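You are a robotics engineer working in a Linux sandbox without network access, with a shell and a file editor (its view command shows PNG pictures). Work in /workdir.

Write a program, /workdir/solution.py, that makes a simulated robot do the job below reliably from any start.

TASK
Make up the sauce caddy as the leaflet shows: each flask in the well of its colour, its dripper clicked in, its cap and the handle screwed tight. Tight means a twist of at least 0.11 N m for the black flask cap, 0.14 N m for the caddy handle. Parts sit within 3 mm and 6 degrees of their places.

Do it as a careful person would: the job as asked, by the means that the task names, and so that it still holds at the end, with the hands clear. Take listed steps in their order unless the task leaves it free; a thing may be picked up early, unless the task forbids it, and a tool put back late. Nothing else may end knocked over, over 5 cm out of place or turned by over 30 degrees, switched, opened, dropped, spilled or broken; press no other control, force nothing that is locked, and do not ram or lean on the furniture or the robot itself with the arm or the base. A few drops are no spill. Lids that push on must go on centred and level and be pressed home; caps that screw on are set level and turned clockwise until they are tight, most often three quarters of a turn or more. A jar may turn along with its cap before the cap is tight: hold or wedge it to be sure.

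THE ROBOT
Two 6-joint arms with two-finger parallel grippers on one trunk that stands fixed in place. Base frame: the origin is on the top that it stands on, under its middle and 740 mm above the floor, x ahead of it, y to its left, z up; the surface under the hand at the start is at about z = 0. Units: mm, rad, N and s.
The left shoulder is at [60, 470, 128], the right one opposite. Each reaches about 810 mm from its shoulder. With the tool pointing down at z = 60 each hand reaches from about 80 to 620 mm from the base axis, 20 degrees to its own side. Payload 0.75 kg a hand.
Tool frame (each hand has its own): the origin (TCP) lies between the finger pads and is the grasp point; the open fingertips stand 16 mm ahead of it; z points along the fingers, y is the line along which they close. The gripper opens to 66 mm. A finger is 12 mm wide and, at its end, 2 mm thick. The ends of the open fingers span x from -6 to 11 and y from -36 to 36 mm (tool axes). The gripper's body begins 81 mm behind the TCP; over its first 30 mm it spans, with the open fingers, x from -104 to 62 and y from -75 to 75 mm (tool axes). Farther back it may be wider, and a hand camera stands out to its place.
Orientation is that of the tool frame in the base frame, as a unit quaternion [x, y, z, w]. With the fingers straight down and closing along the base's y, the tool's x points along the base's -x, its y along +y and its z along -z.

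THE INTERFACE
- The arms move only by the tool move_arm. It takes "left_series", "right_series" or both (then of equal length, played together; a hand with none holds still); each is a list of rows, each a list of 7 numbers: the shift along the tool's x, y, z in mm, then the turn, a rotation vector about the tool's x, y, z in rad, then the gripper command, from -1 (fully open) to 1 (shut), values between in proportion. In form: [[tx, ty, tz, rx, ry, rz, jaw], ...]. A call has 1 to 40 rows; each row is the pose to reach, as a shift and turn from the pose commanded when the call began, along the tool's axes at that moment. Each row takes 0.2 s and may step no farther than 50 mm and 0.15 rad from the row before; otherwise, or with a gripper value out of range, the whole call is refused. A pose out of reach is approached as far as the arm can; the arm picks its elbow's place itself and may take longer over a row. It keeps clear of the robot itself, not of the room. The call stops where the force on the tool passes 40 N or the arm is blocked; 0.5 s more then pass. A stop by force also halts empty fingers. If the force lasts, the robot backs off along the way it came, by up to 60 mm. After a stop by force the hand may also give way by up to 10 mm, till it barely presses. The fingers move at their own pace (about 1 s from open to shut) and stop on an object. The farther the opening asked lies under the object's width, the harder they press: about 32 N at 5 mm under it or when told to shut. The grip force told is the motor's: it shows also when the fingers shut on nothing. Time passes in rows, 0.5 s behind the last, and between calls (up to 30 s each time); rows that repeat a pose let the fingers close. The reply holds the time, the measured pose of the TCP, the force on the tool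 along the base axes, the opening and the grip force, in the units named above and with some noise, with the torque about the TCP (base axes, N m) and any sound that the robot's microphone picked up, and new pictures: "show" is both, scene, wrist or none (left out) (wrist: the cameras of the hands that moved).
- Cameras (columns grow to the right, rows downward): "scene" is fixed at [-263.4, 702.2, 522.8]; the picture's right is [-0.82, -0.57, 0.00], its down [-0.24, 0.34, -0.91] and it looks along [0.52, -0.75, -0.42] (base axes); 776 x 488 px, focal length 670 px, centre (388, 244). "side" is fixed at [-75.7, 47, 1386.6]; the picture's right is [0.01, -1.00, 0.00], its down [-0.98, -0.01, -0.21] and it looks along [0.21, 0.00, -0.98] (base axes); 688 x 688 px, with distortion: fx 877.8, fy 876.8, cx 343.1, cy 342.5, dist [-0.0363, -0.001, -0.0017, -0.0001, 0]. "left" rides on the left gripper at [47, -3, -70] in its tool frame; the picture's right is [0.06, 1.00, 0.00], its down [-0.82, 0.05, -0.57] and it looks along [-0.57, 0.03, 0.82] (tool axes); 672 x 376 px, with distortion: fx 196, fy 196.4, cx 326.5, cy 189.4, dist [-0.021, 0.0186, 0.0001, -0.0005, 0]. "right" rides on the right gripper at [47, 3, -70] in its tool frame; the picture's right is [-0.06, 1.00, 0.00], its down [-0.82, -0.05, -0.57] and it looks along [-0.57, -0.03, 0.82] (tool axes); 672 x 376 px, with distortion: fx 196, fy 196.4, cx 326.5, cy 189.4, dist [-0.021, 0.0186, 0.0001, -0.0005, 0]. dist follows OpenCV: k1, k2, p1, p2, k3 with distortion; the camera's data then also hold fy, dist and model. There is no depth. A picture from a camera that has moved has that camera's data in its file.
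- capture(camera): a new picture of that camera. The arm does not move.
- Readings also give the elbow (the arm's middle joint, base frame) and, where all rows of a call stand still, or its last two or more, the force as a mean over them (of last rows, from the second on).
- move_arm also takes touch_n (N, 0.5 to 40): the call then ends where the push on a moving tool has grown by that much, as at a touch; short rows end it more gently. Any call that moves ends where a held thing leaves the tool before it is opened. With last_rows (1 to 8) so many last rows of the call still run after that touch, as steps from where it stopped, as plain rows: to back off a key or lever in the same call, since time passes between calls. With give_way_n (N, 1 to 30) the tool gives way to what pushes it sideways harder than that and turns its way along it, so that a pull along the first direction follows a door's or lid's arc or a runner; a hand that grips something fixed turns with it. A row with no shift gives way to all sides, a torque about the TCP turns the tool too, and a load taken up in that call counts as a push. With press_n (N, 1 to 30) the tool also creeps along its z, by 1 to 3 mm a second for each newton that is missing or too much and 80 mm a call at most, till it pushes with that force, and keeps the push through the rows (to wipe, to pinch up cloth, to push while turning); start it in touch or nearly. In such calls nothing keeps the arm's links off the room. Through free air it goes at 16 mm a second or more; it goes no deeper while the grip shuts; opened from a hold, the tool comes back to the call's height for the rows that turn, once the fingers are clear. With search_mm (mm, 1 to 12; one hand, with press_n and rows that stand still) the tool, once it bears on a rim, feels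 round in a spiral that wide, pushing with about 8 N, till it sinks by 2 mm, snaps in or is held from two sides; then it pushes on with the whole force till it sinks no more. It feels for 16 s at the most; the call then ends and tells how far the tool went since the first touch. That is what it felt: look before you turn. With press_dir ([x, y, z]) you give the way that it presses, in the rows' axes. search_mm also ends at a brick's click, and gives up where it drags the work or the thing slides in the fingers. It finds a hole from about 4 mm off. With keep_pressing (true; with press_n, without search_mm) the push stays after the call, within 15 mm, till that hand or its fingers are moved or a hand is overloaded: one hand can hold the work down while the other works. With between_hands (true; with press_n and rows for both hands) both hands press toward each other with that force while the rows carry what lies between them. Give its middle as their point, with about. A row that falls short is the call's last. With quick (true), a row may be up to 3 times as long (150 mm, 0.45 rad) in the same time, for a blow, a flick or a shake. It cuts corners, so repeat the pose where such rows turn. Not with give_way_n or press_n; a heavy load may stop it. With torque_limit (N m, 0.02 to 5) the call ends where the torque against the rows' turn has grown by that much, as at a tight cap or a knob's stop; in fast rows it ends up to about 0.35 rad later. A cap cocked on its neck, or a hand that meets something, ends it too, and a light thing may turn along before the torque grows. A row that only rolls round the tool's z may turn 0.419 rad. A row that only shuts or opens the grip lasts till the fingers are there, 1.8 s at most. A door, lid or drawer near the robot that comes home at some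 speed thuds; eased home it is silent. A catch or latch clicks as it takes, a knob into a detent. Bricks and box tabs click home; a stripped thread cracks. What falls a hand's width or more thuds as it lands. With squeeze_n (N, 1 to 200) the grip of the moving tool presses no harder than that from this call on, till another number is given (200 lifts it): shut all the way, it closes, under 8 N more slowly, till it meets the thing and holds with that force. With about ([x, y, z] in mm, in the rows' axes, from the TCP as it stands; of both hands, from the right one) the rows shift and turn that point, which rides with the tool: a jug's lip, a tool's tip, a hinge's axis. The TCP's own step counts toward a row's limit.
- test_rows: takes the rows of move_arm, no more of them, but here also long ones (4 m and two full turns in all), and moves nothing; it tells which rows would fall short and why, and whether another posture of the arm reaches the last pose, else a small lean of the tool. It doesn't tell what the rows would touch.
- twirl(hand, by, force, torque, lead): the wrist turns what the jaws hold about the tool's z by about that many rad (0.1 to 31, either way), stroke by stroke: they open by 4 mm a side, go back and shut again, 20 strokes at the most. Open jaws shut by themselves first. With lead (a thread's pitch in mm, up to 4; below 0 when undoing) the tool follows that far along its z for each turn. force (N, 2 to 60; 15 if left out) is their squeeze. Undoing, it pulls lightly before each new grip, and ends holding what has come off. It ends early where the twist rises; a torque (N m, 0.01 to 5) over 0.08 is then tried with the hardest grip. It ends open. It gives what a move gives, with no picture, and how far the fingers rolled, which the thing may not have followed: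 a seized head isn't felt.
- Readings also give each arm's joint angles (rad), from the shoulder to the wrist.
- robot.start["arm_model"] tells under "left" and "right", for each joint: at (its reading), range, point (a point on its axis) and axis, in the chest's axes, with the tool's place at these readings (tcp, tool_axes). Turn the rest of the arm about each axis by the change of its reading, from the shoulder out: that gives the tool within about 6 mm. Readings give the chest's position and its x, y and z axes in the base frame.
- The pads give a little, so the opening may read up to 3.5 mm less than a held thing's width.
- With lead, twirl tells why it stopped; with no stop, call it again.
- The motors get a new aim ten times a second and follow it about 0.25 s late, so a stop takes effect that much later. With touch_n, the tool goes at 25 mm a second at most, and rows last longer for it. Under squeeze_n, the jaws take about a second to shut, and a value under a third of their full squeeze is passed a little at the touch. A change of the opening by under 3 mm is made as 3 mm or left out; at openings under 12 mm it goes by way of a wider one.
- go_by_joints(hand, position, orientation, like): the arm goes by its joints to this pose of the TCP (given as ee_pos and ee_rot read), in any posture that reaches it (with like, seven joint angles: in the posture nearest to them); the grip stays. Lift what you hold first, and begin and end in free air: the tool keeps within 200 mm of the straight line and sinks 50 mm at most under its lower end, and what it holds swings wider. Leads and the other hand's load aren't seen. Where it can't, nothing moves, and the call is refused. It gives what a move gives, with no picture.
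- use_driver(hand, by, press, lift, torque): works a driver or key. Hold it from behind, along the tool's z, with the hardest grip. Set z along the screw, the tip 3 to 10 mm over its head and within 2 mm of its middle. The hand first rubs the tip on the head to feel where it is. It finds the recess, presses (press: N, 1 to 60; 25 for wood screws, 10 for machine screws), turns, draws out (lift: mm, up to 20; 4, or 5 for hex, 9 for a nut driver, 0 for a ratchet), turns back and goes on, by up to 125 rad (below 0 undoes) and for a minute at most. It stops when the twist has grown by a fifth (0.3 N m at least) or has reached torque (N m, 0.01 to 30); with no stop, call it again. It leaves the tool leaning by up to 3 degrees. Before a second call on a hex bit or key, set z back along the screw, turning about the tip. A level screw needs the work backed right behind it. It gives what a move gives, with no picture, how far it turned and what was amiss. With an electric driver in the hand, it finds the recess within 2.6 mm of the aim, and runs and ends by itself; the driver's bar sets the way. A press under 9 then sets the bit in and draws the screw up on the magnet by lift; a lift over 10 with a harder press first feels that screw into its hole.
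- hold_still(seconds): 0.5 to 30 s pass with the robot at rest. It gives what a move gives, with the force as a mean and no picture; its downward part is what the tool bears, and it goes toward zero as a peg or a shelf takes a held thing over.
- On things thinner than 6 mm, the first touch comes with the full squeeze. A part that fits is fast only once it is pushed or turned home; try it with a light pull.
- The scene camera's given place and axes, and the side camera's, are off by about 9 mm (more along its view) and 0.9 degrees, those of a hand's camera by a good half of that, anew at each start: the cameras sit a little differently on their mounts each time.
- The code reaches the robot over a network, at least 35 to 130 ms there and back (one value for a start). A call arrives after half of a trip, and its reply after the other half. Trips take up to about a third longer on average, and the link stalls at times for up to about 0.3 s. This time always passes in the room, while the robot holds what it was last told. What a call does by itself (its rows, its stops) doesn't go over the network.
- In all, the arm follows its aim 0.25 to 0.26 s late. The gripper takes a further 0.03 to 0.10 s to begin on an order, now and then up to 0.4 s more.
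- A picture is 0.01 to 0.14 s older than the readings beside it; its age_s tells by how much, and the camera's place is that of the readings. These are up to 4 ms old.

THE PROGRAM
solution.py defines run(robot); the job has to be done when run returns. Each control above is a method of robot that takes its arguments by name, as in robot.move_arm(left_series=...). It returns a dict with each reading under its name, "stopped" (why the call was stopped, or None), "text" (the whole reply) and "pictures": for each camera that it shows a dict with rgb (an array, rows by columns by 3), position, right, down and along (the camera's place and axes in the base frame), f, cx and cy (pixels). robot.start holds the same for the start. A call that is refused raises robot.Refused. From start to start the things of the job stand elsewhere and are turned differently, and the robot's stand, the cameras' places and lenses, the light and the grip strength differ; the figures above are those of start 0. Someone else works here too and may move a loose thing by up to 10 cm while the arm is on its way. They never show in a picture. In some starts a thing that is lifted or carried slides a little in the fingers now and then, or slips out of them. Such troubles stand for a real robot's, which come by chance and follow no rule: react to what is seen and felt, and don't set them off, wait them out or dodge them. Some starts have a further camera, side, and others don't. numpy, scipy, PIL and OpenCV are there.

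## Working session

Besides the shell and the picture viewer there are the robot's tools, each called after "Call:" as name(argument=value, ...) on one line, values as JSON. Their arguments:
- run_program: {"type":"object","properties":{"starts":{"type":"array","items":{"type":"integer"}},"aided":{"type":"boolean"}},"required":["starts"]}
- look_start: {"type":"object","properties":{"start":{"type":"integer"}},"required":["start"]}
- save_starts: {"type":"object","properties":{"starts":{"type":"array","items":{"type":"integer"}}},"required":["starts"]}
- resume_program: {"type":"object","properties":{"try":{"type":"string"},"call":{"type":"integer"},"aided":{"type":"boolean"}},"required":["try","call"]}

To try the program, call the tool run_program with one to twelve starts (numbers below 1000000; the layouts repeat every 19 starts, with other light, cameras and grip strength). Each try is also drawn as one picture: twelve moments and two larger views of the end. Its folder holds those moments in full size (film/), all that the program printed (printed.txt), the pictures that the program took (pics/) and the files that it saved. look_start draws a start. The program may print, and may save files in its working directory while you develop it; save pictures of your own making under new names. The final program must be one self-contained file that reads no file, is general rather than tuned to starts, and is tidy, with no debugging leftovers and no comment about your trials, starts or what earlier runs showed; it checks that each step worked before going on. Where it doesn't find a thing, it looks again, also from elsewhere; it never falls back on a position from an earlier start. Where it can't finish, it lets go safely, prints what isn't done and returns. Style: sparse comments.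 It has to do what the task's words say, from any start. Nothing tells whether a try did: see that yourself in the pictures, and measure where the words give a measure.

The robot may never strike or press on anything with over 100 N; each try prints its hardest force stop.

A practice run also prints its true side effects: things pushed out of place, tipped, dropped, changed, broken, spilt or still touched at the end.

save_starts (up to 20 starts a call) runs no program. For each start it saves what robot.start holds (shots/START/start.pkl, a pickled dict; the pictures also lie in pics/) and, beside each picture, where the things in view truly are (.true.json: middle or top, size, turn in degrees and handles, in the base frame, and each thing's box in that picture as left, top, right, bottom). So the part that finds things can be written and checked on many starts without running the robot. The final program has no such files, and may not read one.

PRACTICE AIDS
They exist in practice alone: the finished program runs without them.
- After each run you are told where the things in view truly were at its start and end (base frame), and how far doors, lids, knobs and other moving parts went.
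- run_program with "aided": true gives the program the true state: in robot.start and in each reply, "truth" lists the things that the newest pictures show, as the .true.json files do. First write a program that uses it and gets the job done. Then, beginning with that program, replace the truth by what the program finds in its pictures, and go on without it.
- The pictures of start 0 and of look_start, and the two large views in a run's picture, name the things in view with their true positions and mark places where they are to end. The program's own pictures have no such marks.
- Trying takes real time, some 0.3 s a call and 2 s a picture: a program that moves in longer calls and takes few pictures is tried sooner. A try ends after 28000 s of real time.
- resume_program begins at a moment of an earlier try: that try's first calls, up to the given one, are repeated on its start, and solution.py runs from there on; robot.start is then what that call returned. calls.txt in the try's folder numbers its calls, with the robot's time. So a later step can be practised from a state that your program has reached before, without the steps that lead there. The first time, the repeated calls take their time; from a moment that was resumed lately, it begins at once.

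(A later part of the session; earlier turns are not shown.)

```bash
cd /workdir && cat src/p2_vision.py src/p3_arm.py
```

```text
# ---------------------------------------------------------------- seeing

def sample(image, pixels):
    flat = pixels.reshape(-1, 2).astype(np.float32)
    padded = np.vstack([flat, np.zeros((1024 - len(flat) % 1024, 2), np.float32)]).reshape(-1, 1024, 2)
    values = cv2.remap(image, padded, None, cv2.INTER_LINEAR, borderMode=cv2.BORDER_REPLICATE)
    return values.reshape(-1, *image.shape[2:])[:len(flat)].reshape(pixels.shape[:-1] + image.shape[2:])


class Shot:
    """A hand camera's picture, scaled so that the table top is about (1, 1, 1)."""

    def __init__(self, arm, picture):
        self.arm, self.rgb, self.opening = arm, picture['rgb'], arm.opening
        self.focal = np.array([picture['f'], picture.get('fy', picture['f'])])
        self.centre = np.array([picture['cx'], picture['cy']])
        self.lens = picture.get('dist', np.zeros(5))
        self.q = inverse(inv(arm.stand) @ camera_pose(picture) @ inv(arm.mount))
        self.blurs = {}
        self.cover()

    def image(self, blur=0):
        if blur not in self.blurs:
            image = (self.rgb / self.arm.table_colour).astype(np.float32)
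            self.blurs[blur] = cv2.GaussianBlur(image, (0, 0), blur) if blur else image
        return self.blurs[blur]

    def pixels(self, points):
        depth = np.maximum(points[..., 2], 1e-3)
        x, y = np.clip(points[..., 0] / depth, -4, 4), np.clip(points[..., 1] / depth, -4, 4)
        k1, k2, p1, p2, k3 = self.lens
        r = x * x + y * y
        gain = 1 + r * (k1 + r * (k2 + r * k3))
        return np.stack([x * gain + 2 * p1 * x * y + p2 * (r + 2 * x * x),
                         y * gain + p1 * (r + 2 * y * y) + 2 * p2 * x * y], -1) * self.focal + self.centre

    def cover(self):
        """Masks the picture's border and the fingers."""
        mask = np.zeros(self.rgb.shape[:2], np.uint8)
        for side in (-1, 1):
            y = side * self.opening / 2
            corners = [(-15.14, y + side * 3.5, -30), (-0.56, y, 16), (9.38, y, 16), (9.38, y + side * 1.4, 16),
                       (17.4, y + side * 16.6, -22)]
            u = self.pixels(apply(inv(self.arm.eye()), corners))
            below = u[0] + 3 * (u[0] - u[1])
            outline = np.vstack([below, u, u[-1] + (side * 700, -25), below + (side * 900, 0)])
            cv2.fillPoly(mask, [np.round(outline).astype(np.int32)], 1)
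        mask[[0, -1]] = mask[:, [0, -1]] = 1
        self.free = cv2.distanceTransform(1 - mask, cv2.DIST_L2, 3)

    def shows(self, points, margin=3):
        return (points[..., 2] > 15) & (sample(self.free, self.pixels(points)) > margin)


def camera_pose(picture):
    axes = np.array([picture['right'], picture['down'], picture['along']], float).T
    return pose(picture['position'], Rotation.from_matrix(axes).as_matrix())


def hidden(points, blockers, depth=0.):
    """Which points, in camera axes, lie behind one of the (pose, model) blockers."""
    rays, lengths = unit(points), norm(points, axis=1)
    result = np.zeros(len(points), bool)
    for place, model in blockers:
        middle = apply(place, model.middle)
        near = (norm(np.cross(rays, middle), axis=1) < model.size) & (lengths > rays @ middle - model.size) & ~result
        if near.any():
            far = np.minimum(lengths[near], rays[near] @ middle + model.size)
            along = np.maximum(far[:, None] - np.r_[1.5, 3, 5, np.arange(8, 2 * model.size, 4)], 0)
            inside = distance(model.solids, apply(inv(place), rays[near, None] * along[..., None])) < -depth
            result[near] = inside.any(1)
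    return result


class Edges:
    """The edge points of a model that a shot should show when the model is at this place."""

    def __init__(self, shot, model, place, blockers):
        rows = model.edges(inv(place)[:3, 3])
        u = shot.pixels(apply(place, rows[:, :3]))
        along = shot.pixels(apply(place, rows[:, :3] + FINE * rows[:, 3:6])) - u
        walked = np.cumsum(np.minimum(norm(along, axis=1), model.spacing)) // model.spacing
        keep = np.diff(walked, prepend=0) > 0
        seen = apply(place, rows[keep, :3])
        shown = shot.shows(seen) if model.solids else (u[keep] > 3).all(1)
        shown[shown] = ~hidden(seen[shown], blockers)
        shown[shown] = ~hidden(seen[shown], [(place, model)], 0.7)
        keep[keep] = shown
        rows, self.u, self.along = rows[keep], u[keep], unit(along[keep])
        self.points, self.weights, self.thin = rows[:, :3], rows[:, 9:12], rows[:, 12] > 0
        motion = np.stack([shot.pixels(apply(place, self.points + .01 * d)) - self.u for d in (X, Y, Z)], 1) / .01
        normal = self.along[:, ::-1] * (-1, 1)
        self.normal = normal * np.sign(np.einsum('ni,nij,nj->n', rows[:, 6:9], motion, normal))[:, None]
        slope = np.einsum('nij,nj->ni', motion, self.normal)
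        self.jacobian = np.hstack([slope, np.cross(self.points, slope)])
        self.scatter = rows[:, 13] * np.hypot(1, 0.5 * norm(slope, axis=1))

    def contrast(self, shot, places, scale):
        """How well the picture fits each of many nearby places, at a coarse scale."""
        pick = np.flatnonzero(~self.thin)
        pick = pick[::1 + len(pick) // 70]
        u, image, reach = shot.pixels(apply(places, self.points[pick])), shot.image(scale / 2), scale * self.normal[pick]
        step = ((sample(image, u + reach) - sample(image, u - reach)) * self.weights[pick]).sum(-1)
        return np.tanh(step / 0.3).mean(-1)

    def search(self, shot, reach):
        """Offset in pixels to the best edge along each normal, whether there is one, and whether all is dark there."""
        s = np.arange(-reach - 2.5, reach + 2.6, .5)
        line = self.u[:, None] + self.normal[:, None] * s[:, None]
        profile = sum(sample(shot.image(), line + self.along[:, None] * a) for a in (-1, 0, 1)) / 3
        f = (profile * self.weights[:, None]).sum(-1)
        response = np.where(self.thin[:, None], f[:, 4:-4] - (f[:, :-8] + f[:, 8:]) / 2,
                            (f[:, 6:-2] + f[:, 5:-3] - f[:, 3:-5] - f[:, 2:-6]) / 2)
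        a, b, c, s = response[:, :-2], response[:, 1:-1], response[:, 2:], s[5:-5]
        strength = np.where((b >= a) & (b >= c) & (b > 0.03), np.sqrt(abs(b)), 0) * np.exp(-.5 * (s / reach) ** 2)
        best = np.arange(len(f)), strength.argmax(1)
        a, b, c = a[best], b[best], c[best]
        offset = s[best[1]] + np.clip(.25 * (a - c) / np.minimum(a - 2 * b + c, -1e-6), -.5, .5)
        return offset, strength[best] > 0, profile.mean(-1).max(1) < .45


class Match:
    """Fits a model to a shot, from a place in camera axes with the given covariance."""

    def __init__(self, shot, model, place, covariance, blockers):
        self.step, self.share, self.count, self.surprise = np.zeros(6), 0., 0, 0.
        edges = Edges(shot, model, place, blockers)
        if len(edges.u) < 10:
            return
        covariance = covariance + np.diag([.15] * 3 + [.001] * 3) ** 2
        spread = np.sqrt(((edges.jacobian @ covariance) * edges.jacobian).sum(1).mean())
        if spread > 1.2 and not edges.thin.all():
            self.step = self.roam(shot, edges, place, covariance, spread)
        for reach in (5, 3, 2, 2) if spread > 0.7 else (3, 2):
            edges = Edges(shot, model, place @ nudge(self.step), blockers)
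            self.count = len(edges.u)
            if self.count < 10:
                return
            offset, found, murky = edges.search(shot, reach)
            fits = self.solve(edges, offset, found, covariance, reach)
        self.share = fits.sum() / np.where(murky & ~fits, .3, 1).sum()
        self.surprise = self.step @ np.linalg.solve(covariance, self.step)

    @staticmethod
    def roam(shot, edges, place, covariance, spread):
        random, root = np.random.default_rng(0), np.linalg.cholesky(covariance)
        best, width = np.zeros((1, 6)), 1.5
        while True:
            count = int(np.clip(300 * spread * width, 400, 3000))
            draws = np.vstack([best, best[random.integers(len(best), size=count)] + width * random.normal(size=(count, 6))])
            steps = draws @ root.T
            scale = float(np.clip(round(spread * width / 4), 2, 6))
            score = edges.contrast(shot, place @ pose(steps[:, :3], rot(steps[:, 3:])), scale)
            best = draws[np.argsort(0.003 * (draws ** 2).sum(1) - score)[:12]]
            width *= 0.35
            if spread * width < 0.8:
                return root @ best[0]

    def solve(self, edges, offset, found, covariance, reach):
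        # A common inward or outward bias of each kind of edge is estimated along and dropped.
        _, kind = np.unique(edges.weights @ (1, 3, 7) + edges.thin, return_inverse=True)
        J = np.hstack([edges.jacobian, np.eye(kind.max() + 1)[kind]])
        prior = np.diag(np.r_[np.ones(6), np.bincount(kind) / np.bincount(kind, edges.scatter)]) ** 2
        prior[:6, :6] = inv(covariance)
        target, residual = offset + edges.jacobian @ self.step, offset
        noise = edges.scatter ** 2 * max(1, len(J) / 40)
        for limit in np.geomspace(2. * reach, .4 * reach, 6):
            weight = found * np.clip(1 - (residual / np.maximum(limit, 3.3 * edges.scatter)) ** 2, 0, 1) ** 2 / noise
            normal = J.T @ (J * weight[:, None]) + prior
            solution = np.linalg.solve(normal, J.T @ (weight * target))
            residual = target - J @ solution
        self.step, total = solution[:6], inv(inv(normal)[:6, :6])
        self.information, self.pull = total - prior[:6, :6], total @ self.step
        return found & (abs(residual) < np.minimum(2.3 * edges.scatter, 1.3))


class Belief:
    """The joint covariance of all arms and things."""

    def __init__(self):
        self.P, self.members = np.zeros((0, 0)), []

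    def enrol(self, member, sigma):
        member.slot = slice(len(self.P), len(self.P) + len(sigma))
        self.P = np.pad(self.P, (0, len(sigma)))
        self.P[member.slot, member.slot] = np.diag(sigma) ** 2
        self.members.append(member)

    def save(self):
        return self.P.copy(), [dict(vars(member)) for member in self.members]

    def load(self, saved):
        self.P = saved[0].copy()
        for member, values in zip(self.members, saved[1]):
            vars(member).update(values)

    def fade(self, slot, keep, covariance):
        self.P[slot] *= keep
        self.P[:, slot] *= keep
        self.P[slot, slot] += covariance

    def fuse(self, H, information, pull):
        floor = np.diag([.08] * 3 + [.0008] * 3) ** 2
        gain = self.P @ H.T @ inv(np.eye(6) + information @ (H @ self.P @ H.T + floor))
        change = gain @ pull
        self.P -= gain @ information @ H @ self.P
        self.P = (self.P + self.P.T) / 2
        for member in self.members:
            member.correct(change[member.slot])


def level(shift, turn, tip=0.0005, rise=0.05):
    return np.array([shift, shift, rise, tip, tip, turn])


class Thing:
    """A part, placed on the table (no parent), in a hand or on another part."""

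    def __init__(self, belief, name, model):
        self.belief, self.name, self.model = belief, name, model
        self.parent, self.local, self.share = None, None, 0.
        belief.enrol(self, np.zeros(6))

    def put(self, local, sigma, parent=None):
        self.parent, self.local = parent, local
        self.belief.fade(self.slot, 0, 0)
        self.loosen(sigma)

    def held(self):
        return isinstance(self.parent, Arm)

    def covariance(self, sigma):
        """A held thing turns about the grasp point, any other about its own origin."""
        axes = inv(twists(self.local if self.held() else pose(R=self.local[:3, :3])))
        return axes @ np.diag(sigma) ** 2 @ axes.T

    def loosen(self, sigma):
        """Allows for a move of about sigma, in the parent's axes."""
        self.belief.fade(self.slot, 1, self.covariance(sigma))

    def hand_to(self, parent):
        """Lets the thing ride on another parent, keeping all that is known of its place."""
        place, P = self.place(), self.belief.P
        rows = inv(twists(place)) @ (self.jacobian() - (parent.jacobian() if parent else 0))
        P[self.slot] = rows @ P
        P[:, self.slot] = P @ rows.T
        self.parent, self.local = parent, inv(parent.place()) @ place if parent else place

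    def correct(self, change):
        if self.local is not None:
            self.local = self.local @ nudge(change)

    def place(self):
        return self.parent.place() @ self.local if self.parent else self.local

    def jacobian(self):
        J = self.parent.jacobian() if self.parent else np.zeros((6, len(self.belief.P)))
        J[:, self.slot] = twists(self.place())
        return J

    def root(self):
        return self.parent.root() if isinstance(self.parent, Thing) else self

    def rides_on(self, other):
        return self is other or self.parent is other or isinstance(self.parent, Thing) and self.parent.rides_on(other)


# ---------------------------------------------------------------- the arms

OFFSET, DRIFT, SAG, STAND, STRETCH, MOUNT = (slice(*s) for s in ((0, 6), (6, 12), (12, 18), (18, 24), (24, 26), (26, 32)))
DRIFT_SIGMA = np.array([.001, .001, .001, .002, .002, .002])
ARM_SIGMA = np.r_[.012, .012, .012, .04, .015, .04, DRIFT_SIGMA, 0, .0012, .0012, .003, .003, 0,
                  [1.5] * 3, [.006] * 3, 1.5, 1.5, [5.5] * 3, [.007] * 3]
DROOP = 0.0027
FRICTION = np.array([.0045, .010, .007, .002, .003, .005])
GIVE = np.array([.0037, .0037, .0037, .018, .018, .018])
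OPEN = 66.


class Arm:
    """Joint values are always as the robot reads them; poses are true ones."""

    def __init__(self, robot, belief, name):
        self.robot, self.belief, self.name = robot, belief, name
        self.side = 1 if name == 'left' else -1
        self.stand = pose((60, 470 * self.side, 128))
        self.error = np.zeros(len(ARM_SIGMA))
        belief.enrol(self, ARM_SIGMA)
        self.mount = inv(self.read_pose(robot.start)) @ camera_pose(robot.start['pictures'][name])
        self.table_colour = np.array([150., 140., 110.])
        self.jaw, self.load, self.gripped, self.slack, self.doubt = -1., 0., 0., np.zeros(6), 100.
        self.read(robot.start)
        self.aimed = self.q_seen = self.q

    def read_pose(self, reply):
        return pose(reply[self.name + '_ee_pos'], Rotation.from_quat(reply[self.name + '_ee_rot']).as_matrix())

    def read(self, reply):
        self.reply, self.opening = reply, reply[self.name + '_width']
        self.q = inverse(inv(self.stand) @ self.read_pose(reply))
        return reply

    def force(self):
        return np.array(self.reply[self.name + '_force'])

    def twist(self):
        return self.reply[self.name + '_torque'][2]

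    def correct(self, change):
        self.error = self.error + change

    def bend(self, q):
        return self.error[OFFSET] + self.error[DRIFT] + self.error[SAG] * gravity(q, self.load)

    def base(self):
        return self.stand @ nudge(self.error[STAND])

    def place(self, q=None):
        q = self.q if q is None else q
        return self.base() @ forward(q + self.bend(q), self.error[STRETCH])[0]

    def solve(self, T):
        q = inverse(inv(self.base()) @ T, self.error[STRETCH], LEAST_FOLD)
        return q - self.bend(q)

    def reaches(self, T):
        q = self.solve(T)
        near = norm((self.place(q) - T)[..., :3, 3], axis=-1) < 1
        return near & (q > LOW).all(-1) & (q < HIGH).all(-1)

    def eye(self):
        return self.mount @ nudge(self.error[MOUNT])

    def jacobian(self, camera=False):
        base = self.base()
        T, axes, points = forward(self.q + self.bend(self.q), self.error[STRETCH])
        axes, points = axes @ base[:3, :3].T, apply(base, points)
        joints = np.vstack([np.cross(points, axes).T, axes.T])
        links = np.vstack([unit(points[2:4] - points[1:3]).T, np.zeros((3, 2))])
        J = np.zeros((6, len(self.belief.P)))
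        J[:, self.slot] = np.hstack([joints, joints, joints * gravity(self.q, self.load), twists(base), links,
                                     twists(base @ T @ self.eye()) * camera])
        return J

    def stand_as_in(self, shot):
        """The part of the arm's error that changes with posture fades with the way gone."""
        keep = np.exp(-norm(shot.q - self.q_seen) / 0.6)
        self.q = self.q_seen = shot.q
        self.error[DRIFT] *= keep
        slot = slice(self.slot.start + DRIFT.start, self.slot.start + DRIFT.stop)
        self.belief.fade(slot, keep, (1 - keep ** 2) * np.diag(DRIFT_SIGMA) ** 2)

    def shoot(self):
        return Shot(self, self.robot.capture(camera=self.name)['pictures'][self.name])

    def aim(self, q, slack):
        """The pose to command so that the soft joints come to rest at q."""
        q = q - DROOP * gravity(q, self.load) + FRICTION * slack
        q[..., 2] = np.maximum(q[..., 2], BEND + .03)
        return forward(q)[0]

    def send(self, steps, **options):
        rows = [[*map(float, T[:3, 3]), *map(float, rotvec(T[:3, :3])), float(self.jaw)] for T in steps]
        return self.read(self.robot.move_arm(**{self.name + '_series': rows}, **options))

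    def follow(self, path, touching=False, onset=.001, **options):
        """Runs through joint values, one row each; returns why it stopped early, if it did.

        A joint's aim leads by its friction once it has gone by the onset. Each move comes to rest
        with some scatter, so where the aim puts the arm is averaged over the last moves in free air.
        """
        path, start = list(path), self.aimed
        while path:
            aims = [self.aim(self.aimed, self.slack)]
            while path and len(aims) <= 40:
                slack = np.clip(self.slack + (path[0] - self.aimed) / onset, -1, 1)
                aim = self.aim(path[0], slack)
                step = inv(aims[-1]) @ aim
                size = max(norm(step[:3, 3]) / 48, norm(rotvec(step[:3, :3])) / .145)
                if size > 1:
                    path.insert(0, self.aimed + (path[0] - self.aimed) / np.ceil(size))
                else:
                    self.aimed, self.slack = path.pop(0), slack
                    aims.append(aim)
            stopped = self.send(inv(aims[0]) @ aims[1:], **options)['stopped']
            if stopped:
                self.aimed, self.doubt = self.q, 100.
                return stopped
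        self.doubt += .1 + (norm(self.aimed - start) / .12) ** 2
        if not touching:
            self.doubt /= 1 + self.doubt
            self.aimed = self.aimed + self.doubt * (self.q - self.aimed)

    def pace(self, stations, speed, turning=.1):
        """Cuts a dense joint path into rows of at most speed mm, easing in and out, and coming to rest."""
        T = forward(stations)[0]
        turn = rotvec(T[:-1, :3, :3].swapaxes(1, 2) @ T[1:, :3, :3])
        cost = np.max([norm(np.diff(T[:, :3, 3], axis=0), axis=1) / speed, norm(turn, axis=1) / turning,
                       abs(np.diff(stations, axis=0)).max(1) / 0.14], 0)
        gone = np.r_[0, np.cumsum(cost + 1e-9)]
        ramp = np.ones(int(np.ceil(gone[-1])))
        ramp = np.r_[.35, ramp, .35, .12, 0] if gone[-1] > 1 else np.r_[ramp, 0, 0]
        marks = np.cumsum(ramp) / ramp.sum() * gone[-1]
        return np.stack([np.interp(marks, gone, stations[:, j]) for j in range(6)], 1)

    def joint_line(self, *ends):
        return np.vstack([np.linspace(a, b, 2 + int(abs(b - a).max() / .03)) for a, b in zip(ends, ends[1:])])

    def tool_line(self, start, goal):
        share = np.linspace(0, 1, 3 + int(norm(goal[:3, 3] - start[:3, 3]) / 6))[:, None]
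        turn = rotvec(start[:3, :3].T @ goal[:3, :3])
        return self.solve(pose(start[:3, 3] + share * (goal[:3, 3] - start[:3, 3]), start[:3, :3] @ rot(share * turn)))

    def upward(self, start, tip, height):
        """Joint values that lift a point of the tool straight up, leaning the tool where the arm is too short."""
        foot, shoulder = apply(start, tip), self.base()[:3, 3]
        tilts = rot(np.linspace(0, .8, 161)[:, None] * unit(np.cross(foot - shoulder, Z)))
        lifted = pose(foot + np.linspace(0, height, 3 + int(height / 6))[:, None, None] * Z, tilts) @ pose(-foot) @ start
        span = norm(apply(lifted, (0, 0, -HAND)) - shoulder, axis=-1)
        longest = max(span[0, 0], (UPPER + FORE + self.error[STRETCH].sum()) * np.cos(LEAST_FOLD / 2))
        return self.solve(lifted[np.arange(len(span)), np.maximum(span, longest).argmin(1)])

    def slide(self, goal, speed=25, **options):
        return self.follow(self.pace(self.tool_line(self.place(), goal), speed), **options)

    def rise(self, height):
        self.follow(self.pace(self.upward(self.place(), 16 * Z, height), 18))

    def log(self, *words):
        pass

    def settle(self, goal, tip=(0, 0, 0), tolerance=1., upright=2.):
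        """Comes down to the goal anew until a point of the tool is within tolerance sideways and upright in height."""
        for _ in range(6):
            miss = apply(goal, tip) - apply(self.place(), tip)
            self.log('miss', self.name, miss, self.doubt)
            if norm(miss[:2]) < tolerance and abs(miss[2]) < upright:
                return
            top = pose(7 * Z) @ goal
            self.follow([*self.pace(self.tool_line(self.place(), top), 10), *self.pace(self.tool_line(top, goal), 4)])

    def push(self, q, tip, force):
        """Aims beyond q so that the springy joints push with this force at a point of the tool."""
        T, axes, points = forward(q)
        beyond = q + GIVE * (np.cross(axes, apply(T, tip) - points) @ force) / 1000
        return self.follow(self.pace(self.joint_line(self.aimed, beyond), 5), touching=True)

    def grip(self, opening, **options):
        self.jaw = float(np.clip(1 - 2 * opening / OPEN, -1, 1))
        self.send([np.eye(4)], **options)
```

```bash
cd /workdir && cat src/p4_cell.py src/p5_find.py
```

```text
# ---------------------------------------------------------------- the work place

def hand_points(opening):
    """Points on the fingers and the gripper's body, each with the gap it should keep."""
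    rows = []
    for d in (0, 5, 11, 18, 26, 35, 46, 58, 72, 86):
        for x in np.linspace(-0.6 - .32 * d, 9.4 + .21 * d, 2 + (d > 15)):
            for y in (opening / 2 + .08 * d, opening / 2 + 1.4 + min(.4 * d, 8 + .3 * d)):
                rows += [(x, side * y, 16 - d, 1.5 + d / 25) for side in (-1, 1)]
    for x in np.linspace(-104, 62, 9):
        for y in np.linspace(-75, 75, 8):
            rows += [(x, y, z, 5) for z in (-81, -110, -150) if z == -81 or x in (-104, 62) or abs(y) == 75]
    return np.array(rows + [(47, y, -70, 14) for y in (-12, 12)])


def skin(model):
    rows = [np.c_[perimeter(*size)[0][::14, :2] + (x, y)] for x, y, _, _, *size in model.solids]
    return np.array([(*p, z, 3) for ring, solid in zip(rows, model.solids) for p in ring
                     for z in np.linspace(solid[2], solid[3], 2 + int((solid[3] - solid[2]) / 20))])


FIXTURES = Model([(0, 0, 0, 110, 54, 54, 54), (-12, 0, 0, 900, 42, 36, 36),
                  (40, 470, 0, 60, 125, 105, 90), (40, -470, 0, 60, 125, 105, 90),
                  (60, 470, 0, 200, 70, 70, 70), (60, -470, 0, 200, 70, 70, 70)])
SURVEYS = [[(230, 40, -80, 0), (260, 170, -90, 0), (350, 200, 0, 0), (400, 330, -20, 15), (260, 340, -90, 0),
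            (220, 200, 0, 0), (60, 230, 0, 0)],
           [(330, 420, -45, 0), (400, 260, -45, 10), (300, 110, -45, 5), (170, 110, -45, 0), (130, 250, -100, 0)]]
SURVEY_HEIGHT = 290
SEEN = 0.5
LOOSE = [level(1.5, .03), level(6, .12)]
SLID = np.array([1.5, .3, 2, .01, .05, .02])
IN_HAND = {DRIPPER: [SLID / 2], CAP: [SLID], FLASK: [SLID, 4 * SLID], HANDLE: [SLID, 4 * SLID]}


class Cell:
    """Knows where things are, looks at them, and moves the arms clear of them."""

    def __init__(self, robot):
        self.robot, self.belief = robot, Belief()
        self.arms = [Arm(robot, self.belief, name) for name in ('left', 'right')]
        self.things, self.active = [], None
        self.leaflet = self.thing('leaflet', LEAFLET)
        self.caddy, self.holder = self.thing('caddy', CADDY), self.thing('holder', HOLDER)
        self.flasks = {colour: self.thing(colour + ' flask', FLASK) for colour in WELLS}
        self.drippers = [self.thing('dripper', DRIPPER) for _ in WELLS]
        self.caps = [self.thing('cap', CAP) for _ in WELLS]
        self.handle = self.thing('handle', HANDLE)

    def thing(self, name, model):
        self.things.append(Thing(self.belief, name, model))
        return self.things[-1]

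    def known(self, *but):
        return [thing for thing in self.things if thing.local is not None and thing not in but]

    def other(self, arm):
        return self.arms[arm is self.arms[0]]

    def load_of(self, arm):
        return next((thing for thing in self.known() if thing.parent is arm), None)

    def match(self, shot, thing):
        arm = shot.arm
        arm.stand_as_in(shot)
        view, place = inv(arm.place() @ arm.eye()), thing.place()
        H = inv(twists(place)) @ (thing.jacobian() - arm.jacobian(camera=True))
        blockers = [(view @ other.place(), other.model) for other in self.known(thing)]
        return Match(shot, thing.model, view @ place, H @ self.belief.P @ H.T, blockers), H

    def measure(self, shot, things):
        """Updates things from a shot; returns the share of their edges that it shows in place."""
        found = expected = 0
        for thing in things:
            match, H = self.match(shot, thing)
            thing.share = match.share * (match.surprise < 24)
            thing.match = match
            if thing.share >= SEEN:
                self.belief.fuse(H, match.information, match.pull)
            found, expected = found + thing.share * match.count, expected + match.count
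        return found / max(expected, 1)

    def track(self, shot, thing, slacks=()):
        """Measures a thing with all that it is part of; a move by a slack is believed if that fits clearly better."""
        root = thing.root()
        group = sorted((other for other in self.known() if other.rides_on(root)),
                       key=lambda other: (other is not root, other.rides_on(thing)))
        shot.arm.stand_as_in(shot)
        before = self.belief.save()
        best, after = self.measure(shot, group), self.belief.save()
        allowed = None
        for slack in slacks:
            if best < 0.7:
                self.belief.load(before)
                root.loosen(slack)
                share = self.measure(shot, group)
                if share > max(best + 0.13, SEEN):
                    best, after = share, self.belief.save()
                    allowed = slack
        self.belief.load(after)
        self.note(group, best, allowed)
        return best

    def note(self, thing, best, allowed):
        pass

    def say(self, *words):
        pass

    def look(self, arm, *things):
        """Takes a picture and measures the things in it; returns those that it does not show."""
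        shot = arm.shoot()
        if not any(thing.rides_on(self.caddy) for thing in things):
            self.track(shot, self.caddy)
        return [thing for thing in things
                if self.track(shot, thing, IN_HAND[thing.model] if thing.held() else LOOSE) < SEEN or thing.share < .8 * SEEN]

    def fit_fingers(self, arm, shots):
        """Finds the camera's place on the hand from the fingers in the mean of the shots."""
        fingers = Thing(self.belief, 'fingers', finger_model(shots[0].opening))
        fingers.put(np.eye(4), np.zeros(6), arm)
        mean = copy.copy(shots[-1])
        mean.rgb, mean.blurs = np.mean([shot.rgb for shot in shots], 0), {}
        match, H = self.match(mean, fingers)
        if match.share < 0.5:
            raise Trouble('the fingers of the %s hand are not where they should be' % arm.name)
        self.belief.fuse(H, match.information, match.pull)
        for shot in shots:
            shot.cover()

    def room(self, arm, q, opening, ignore=(), carried=None, alone=False):
        """The least gap, beyond the gaps to be kept, of the hand, the forearm and what is carried."""
        marks = hand_points(opening)
        if carried is not None:
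            model, hold = carried
            marks = np.vstack([marks, np.c_[apply(hold, skin(model)[:, :3]), skin(model)[:, 3]]])
        T, _, joints = forward(q + arm.bend(q), arm.error[STRETCH])
        share = np.linspace(0, 1, 8)[:, None]
        forearm = joints[:, 2:3] * (1 - share) + joints[:, 3:4] * share
        points = apply(arm.base(), np.concatenate([apply(T, marks[:, :3]), forearm], 1))
        keep = np.r_[marks[:, 3], [45] * 8]
        gap = np.minimum(points[..., 2] + 1, 200) - keep
        obstacles = [(thing.place(), thing.model) for thing in self.known(*ignore) if not thing.rides_on(arm)]
        if not alone:
            obstacles.append((self.other(arm).place(), OTHER_HAND))
        for place, model in obstacles + [(np.eye(4), FIXTURES)]:
            near = norm(points - apply(place, model.middle), axis=-1) < model.size + 60
            if near.any():
                apart = distance(model.solids, apply(inv(place), points[near])) - np.broadcast_to(keep, near.shape)[near]
                gap[near] = np.minimum(gap[near], apart)
        return gap.min(1)

    def route(self, arm, goal):
        """A dense joint path to the joint values of the goal: up, if need be toward open ground, across and down."""
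        held = self.load_of(arm)
        carried = held and (held.model, held.local)
        tip = held.local[:3, 3] if held else 16 * Z
        ends = np.array([arm.q, goal])
        room = self.room(arm, ends, arm.opening, carried=carried)
        best = (-np.inf, None)
        for inward in (0, 80, 160, 240):
            for height in (0, 70, 120, 170, 200, 240, 290):
                legs = []
                for T in arm.place(ends):
                    leg = arm.upward(T, tip, max(0, height - apply(T, tip)[2]))
                    top, home = arm.place(leg[-1]), (np.array([300, 260 * arm.side, 0]) - T[:3, 3]) * (1, 1, 0)
                    legs.append(np.vstack([leg, arm.tool_line(top, pose(unit(home) * min(norm(home), inward)) @ top)]))
                path = np.vstack([legs[0], arm.joint_line(legs[0][-1], legs[1][-1]), legs[1][::-1]])
                tool = arm.place(path)
                if held and held.model is FLASK:
                    axis = (tool @ held.local)[:, :3, 2]
                    back = unit(np.cross(axis, Z)) * np.maximum(lean(tool @ held.local) - .2, 0)[:, None]
                    path = arm.solve(pose(tool[:, :3, 3], rot(back) @ tool[:, :3, :3]))
                path = np.clip(path, np.minimum(LOW - .08, ends.min(0)), np.maximum(HIGH + .03, ends.max(0)))
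                tool = arm.place(path)
                if abs(np.diff(path, axis=0)).max() > .3 or held and held.model is FLASK and lean(tool @ held.local).max() > .55:
                    continue
                away = norm(tool[:, None, :3, 3] - tool[[0, -1], :3, 3], axis=-1)
                wanted = np.minimum(np.minimum(room - 1.5, 2) + .25 * np.maximum(away - 10, 0), 18).min(1)
                gaps = self.room(arm, path, arm.opening, carried=carried)
                if (gaps >= wanted).all():
                    return path
                if (gaps > np.minimum(wanted, -1)).all():
                    best = max(best, ((gaps - wanted).min(), path), key=lambda option: option[0])
        if best[1] is None:
            raise Trouble('no free way for the %s arm' % arm.name)
        return best[1]

    def travel(self, arm, goal, speed=36, alone=True):
        if alone and self.active not in (arm, None):
            self.park(self.active)
        self.active = arm
        stopped = arm.follow(arm.pace(self.route(arm, arm.solve(goal)), speed))
        if stopped:
            raise Trouble('the %s arm was stopped: %s' % (arm.name, stopped))

    def park(self, arm):
        held = self.load_of(arm)
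        tilt = np.pi - lean(held.local) if held and held.model is not HANDLE else 0
        self.travel(arm, pose((270 + 200 * np.sin(tilt), 440 * arm.side, 310), downward(0, tilt)), 42, alone=False)
        self.active = None

    def sweep(self, arm, views):
        shots = []
        for x, y, yaw, tilt in views:
            self.travel(arm, pose((x, y * arm.side, SURVEY_HEIGHT), downward(*np.radians([yaw * arm.side, tilt]))), 42)
            shots.append(arm.shoot())
        return shots


# ---------------------------------------------------------------- finding things

# Ranges of brightness, log(red / green) and log(green / blue), all relative to the table top.
HUES = {'dark': ((0, .5), (-.2, .16), (-.5, .1)), 'wood': ((0, .9), (.17, .6), (-.15, .4)),
        'red': ((0, 3), (.5, 9), (-1, .4)), 'yellow': ((.25, 3), (-.05, .4), (.42, 9)),
        'green': ((0, 3), (-9, -.18), (-.1, 9)), 'brown': ((0, .8), (.13, .55), (-.15, .45)),
        'beech': ((.4, 1.4), (.06, .24), (.1, .5)), 'white': ((.9, 3), (-.2, .04), (-.4, -.06))}
CELL = 3.
TABLE = np.stack(np.meshgrid(np.arange(-130, 740, CELL), np.arange(-570, 570, CELL), 0, indexing='ij'), -1)[:, :, 0]


def hue_map(shot, hue):
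    image = shot.image(.7)
    logs = np.log(image + .03)
    features = image.mean(-1), logs[..., 0] - logs[..., 1], logs[..., 1] - logs[..., 2]
    return np.all([(f > low) & (f < high) for f, (low, high) in zip(features, HUES[hue])], 0).astype(np.float32)


def evidence(shots, hue, points):
    """The share of the shots, near ones counting most, that show this hue at each point."""
    total, weight = 0, 0.15
    for shot in shots:
        seen = apply(inv(shot.arm.place(shot.q) @ shot.arm.eye()), points)
        trust = shot.shows(seen) * (350 / np.maximum(norm(seen, axis=-1), 250)) ** 3
        total, weight = total + trust * sample(hue_map(shot, hue), shot.pixels(seen)), weight + trust
    return (total / weight).astype(np.float32)


def patch(x, y, hx, hy, radius=0):
    return x, y, -1e3, 1e3, hx, hy, radius


class Sign:
    """How a thing shows from above at a height: (hue, patches, gap to a band round them without that hue)."""

    def __init__(self, height, parts, yaws=(0,), guesses=(0,), rest=np.eye(4), sigma=level(4, .05)):
        self.height, self.parts, self.rest, self.sigma = height, parts, rest, sigma
        self.yaws, self.guesses = np.radians(yaws), np.radians(guesses)

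    def places(self, shots, allowed, count=5):
        """The likeliest places, each as a list of guesses at its turn."""
        span = np.arange(-100, 101) * CELL
        offsets = np.stack(np.meshgrid(span, span, 0, indexing='ij'), -1)[:, :, 0]
        scores = np.zeros((len(self.yaws), *TABLE.shape[:2]), np.float32)
        for hue, patches, gap in self.parts:
            seen = evidence(shots, hue, TABLE + self.height * Z)
            for score, yaw in zip(scores, self.yaws):
                away = distance(patches, offsets @ spin(2, yaw))
                inside, band = away <= 0, (away > gap) & (away < 1.5 * gap + 6)
                score += cv2.filter2D(seen, -1, inside / inside.sum() - band / band.sum()) / len(self.parts)
        best = scores.max(0) * allowed
        for _ in range(count):
            at = np.unravel_index(best.argmax(), best.shape)
            if best[at] > 0.12:
                yaw = self.yaws[scores[:, at[0], at[1]].argmax()]
                yield [pose(TABLE[at], spin(2, yaw + guess)) @ self.rest for guess in self.guesses]
                best[norm(TABLE - TABLE[at], axis=-1) < 25] = 0


SIGNS = {
    'leaflet': Sign(0, [('white', [patch(0, 6, 210, 6)], 3)], range(-135, -44, 2),
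                    rest=pose(R=spin(0, -.47)), sigma=level(1, .01)),
    'caddy': Sign(35, [('wood', [patch(0, 0, 75, 75, 75)], 30)], guesses=range(0, 90, 15), sigma=level(12, .1)),
    'holder': Sign(26, [('beech', [patch(0, 0, 104, 18)], 10), ('white', [patch(*s[:2, 3], 7, 7, 7) for s in SOCKETS], 8)],
                   range(0, 360, 4)),
    'cap': Sign(16, [('dark', [patch(0, 0, 9, 9, 9)], 16)], sigma=level(4, 0)),
    'handle': Sign(11, [('wood', [patch(73, 0, 10, 10, 10)], 10), ('yellow', [patch(-14, 0, 70, 3)], 6)],
                   range(0, 360, 3), rest=LYING, sigma=level(3, .03, .004, .3)),
    **{hue + ' flask': Sign(78, [(hue, [patch(0, 0, 15, 15, 15)], 20)], guesses=(0, 30, 60), sigma=level(4, .2))
       for hue in WELLS},
}


class Finder(Cell):
    """Finds things by their colours, and makes sure of them by their edges."""

    def fit(self, thing, shots, most):
        """Measures a thing in the shots that show it best; returns the share of its edges found in them."""
        def shown(shot):
            view = inv(shot.arm.place(shot.q) @ shot.arm.eye())
            blockers = [(view @ other.place(), other.model) for other in self.known(thing)]
            return len(Edges(shot, thing.model, view @ thing.place(), blockers).u)

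        counts = np.array([shown(shot) for shot in shots])
        best = [k for k in np.argsort(-counts)[:most] if counts[k] > max(12, counts.max() / 4)]
        shares = [self.measure(shots[k], [thing]) for k in best]
        return counts[best] @ shares / (counts[best].sum() + 10)

    def detect(self, thing, shots):
        """Looks all over the table for a thing, apart from where others are known to stand."""
        sign, allowed = SIGNS[thing.name], np.ones(TABLE.shape[:2], bool)
        others = [other for other in self.known() if not other.rides_on(thing)]
        for place, model in [(other.place(), other.model) for other in others] + [(np.eye(4), FIXTURES)]:
            allowed &= distance(model.solids, apply(inv(place), TABLE + 10 * Z)) > 0
        before = self.belief.save()
        best, after = SEEN, None
        for guesses in sign.places(shots, allowed):
            for place in guesses:
                thing.put(place, sign.sigma)
                share = self.fit(thing, shots, 5) if thing.model.outlines else 1
                self.say_find(thing, place, share)
                if share > best:
                    best, after = share, self.belief.save()
                self.belief.load(before)
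            if best > 0.62:
                break
        if after:
            self.belief.load(after)
            if thing is self.caddy:
                self.read_labels(shots)
        return after is not None

    def say_find(self, thing, place, share):
        pass

    def read_labels(self, shots):
        """Turns the caddy by the quarter turns that put its coloured labels right."""
        quarters = pose(R=spin(2, np.arange(4) * np.pi / 2))
        votes = sum(evidence(shots, hue, apply(self.caddy.place() @ quarters, [(x + d, np.sign(y) * 67, CADDY_TOP)
                                                                              for d in (-8, 0, 8)])).mean(1)
                    for hue, (x, y) in WELLS.items() if hue != 'brown')
        self.caddy.put(self.caddy.place() @ quarters[votes.argmax()], level(1.5, .01))

    def survey(self):
        self.park(self.arms[1])
        shots = []
        for arm in self.arms:
            views = self.sweep(arm, SURVEYS[0])
            arm.table_colour = np.median(np.vstack([shot.rgb[shot.free > 5][::50] for shot in views]), 0)
            self.fit_fingers(arm, views)
            shots += views
        for thing in self.study(shots):
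            if thing.local is None:
                self.find_again(thing)
        for dripper, socket in zip(self.drippers, SOCKETS):
            dripper.put(socket, level(.3, .001), self.holder)

    def study(self, shots):
        """Checks or finds all that stands on the table; returns the things that the shots do not show.

        The caddy comes first, since the sight of it straightens out both arms.
        """
        if self.leaflet.local is None:
            if self.detect(self.caddy, shots):
                self.fit(self.caddy, shots, len(shots))
            self.detect(self.leaflet, shots)
        loose = [thing for thing in self.things if thing.model.outlines and thing.name in SIGNS and not thing.parent]
        lost = [thing for thing in loose if thing.local is None or self.fit(thing, shots, 4) < SEEN]
        old = [thing.local for thing in lost]
        for thing in lost:
            thing.local = None
        missing = [thing for thing in lost if not self.detect(thing, shots)]
        for thing, local in zip(lost, old):
            if thing in missing:
                thing.local = local
        for arm in self.arms:
            arm.read(arm.reply)
        return missing

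    def find_again(self, thing):
        """Looks the table over afresh, then also from elsewhere, for a thing or for what it stands on."""
        shots = []
        for views in SURVEYS[::-1]:
            shots += [shot for arm in self.arms if not self.load_of(arm) for shot in self.sweep(arm, views)]
            if thing.root() not in self.study(shots) and thing.local is not None:
                return
        raise Trouble('the %s cannot be found' % thing.name)
```

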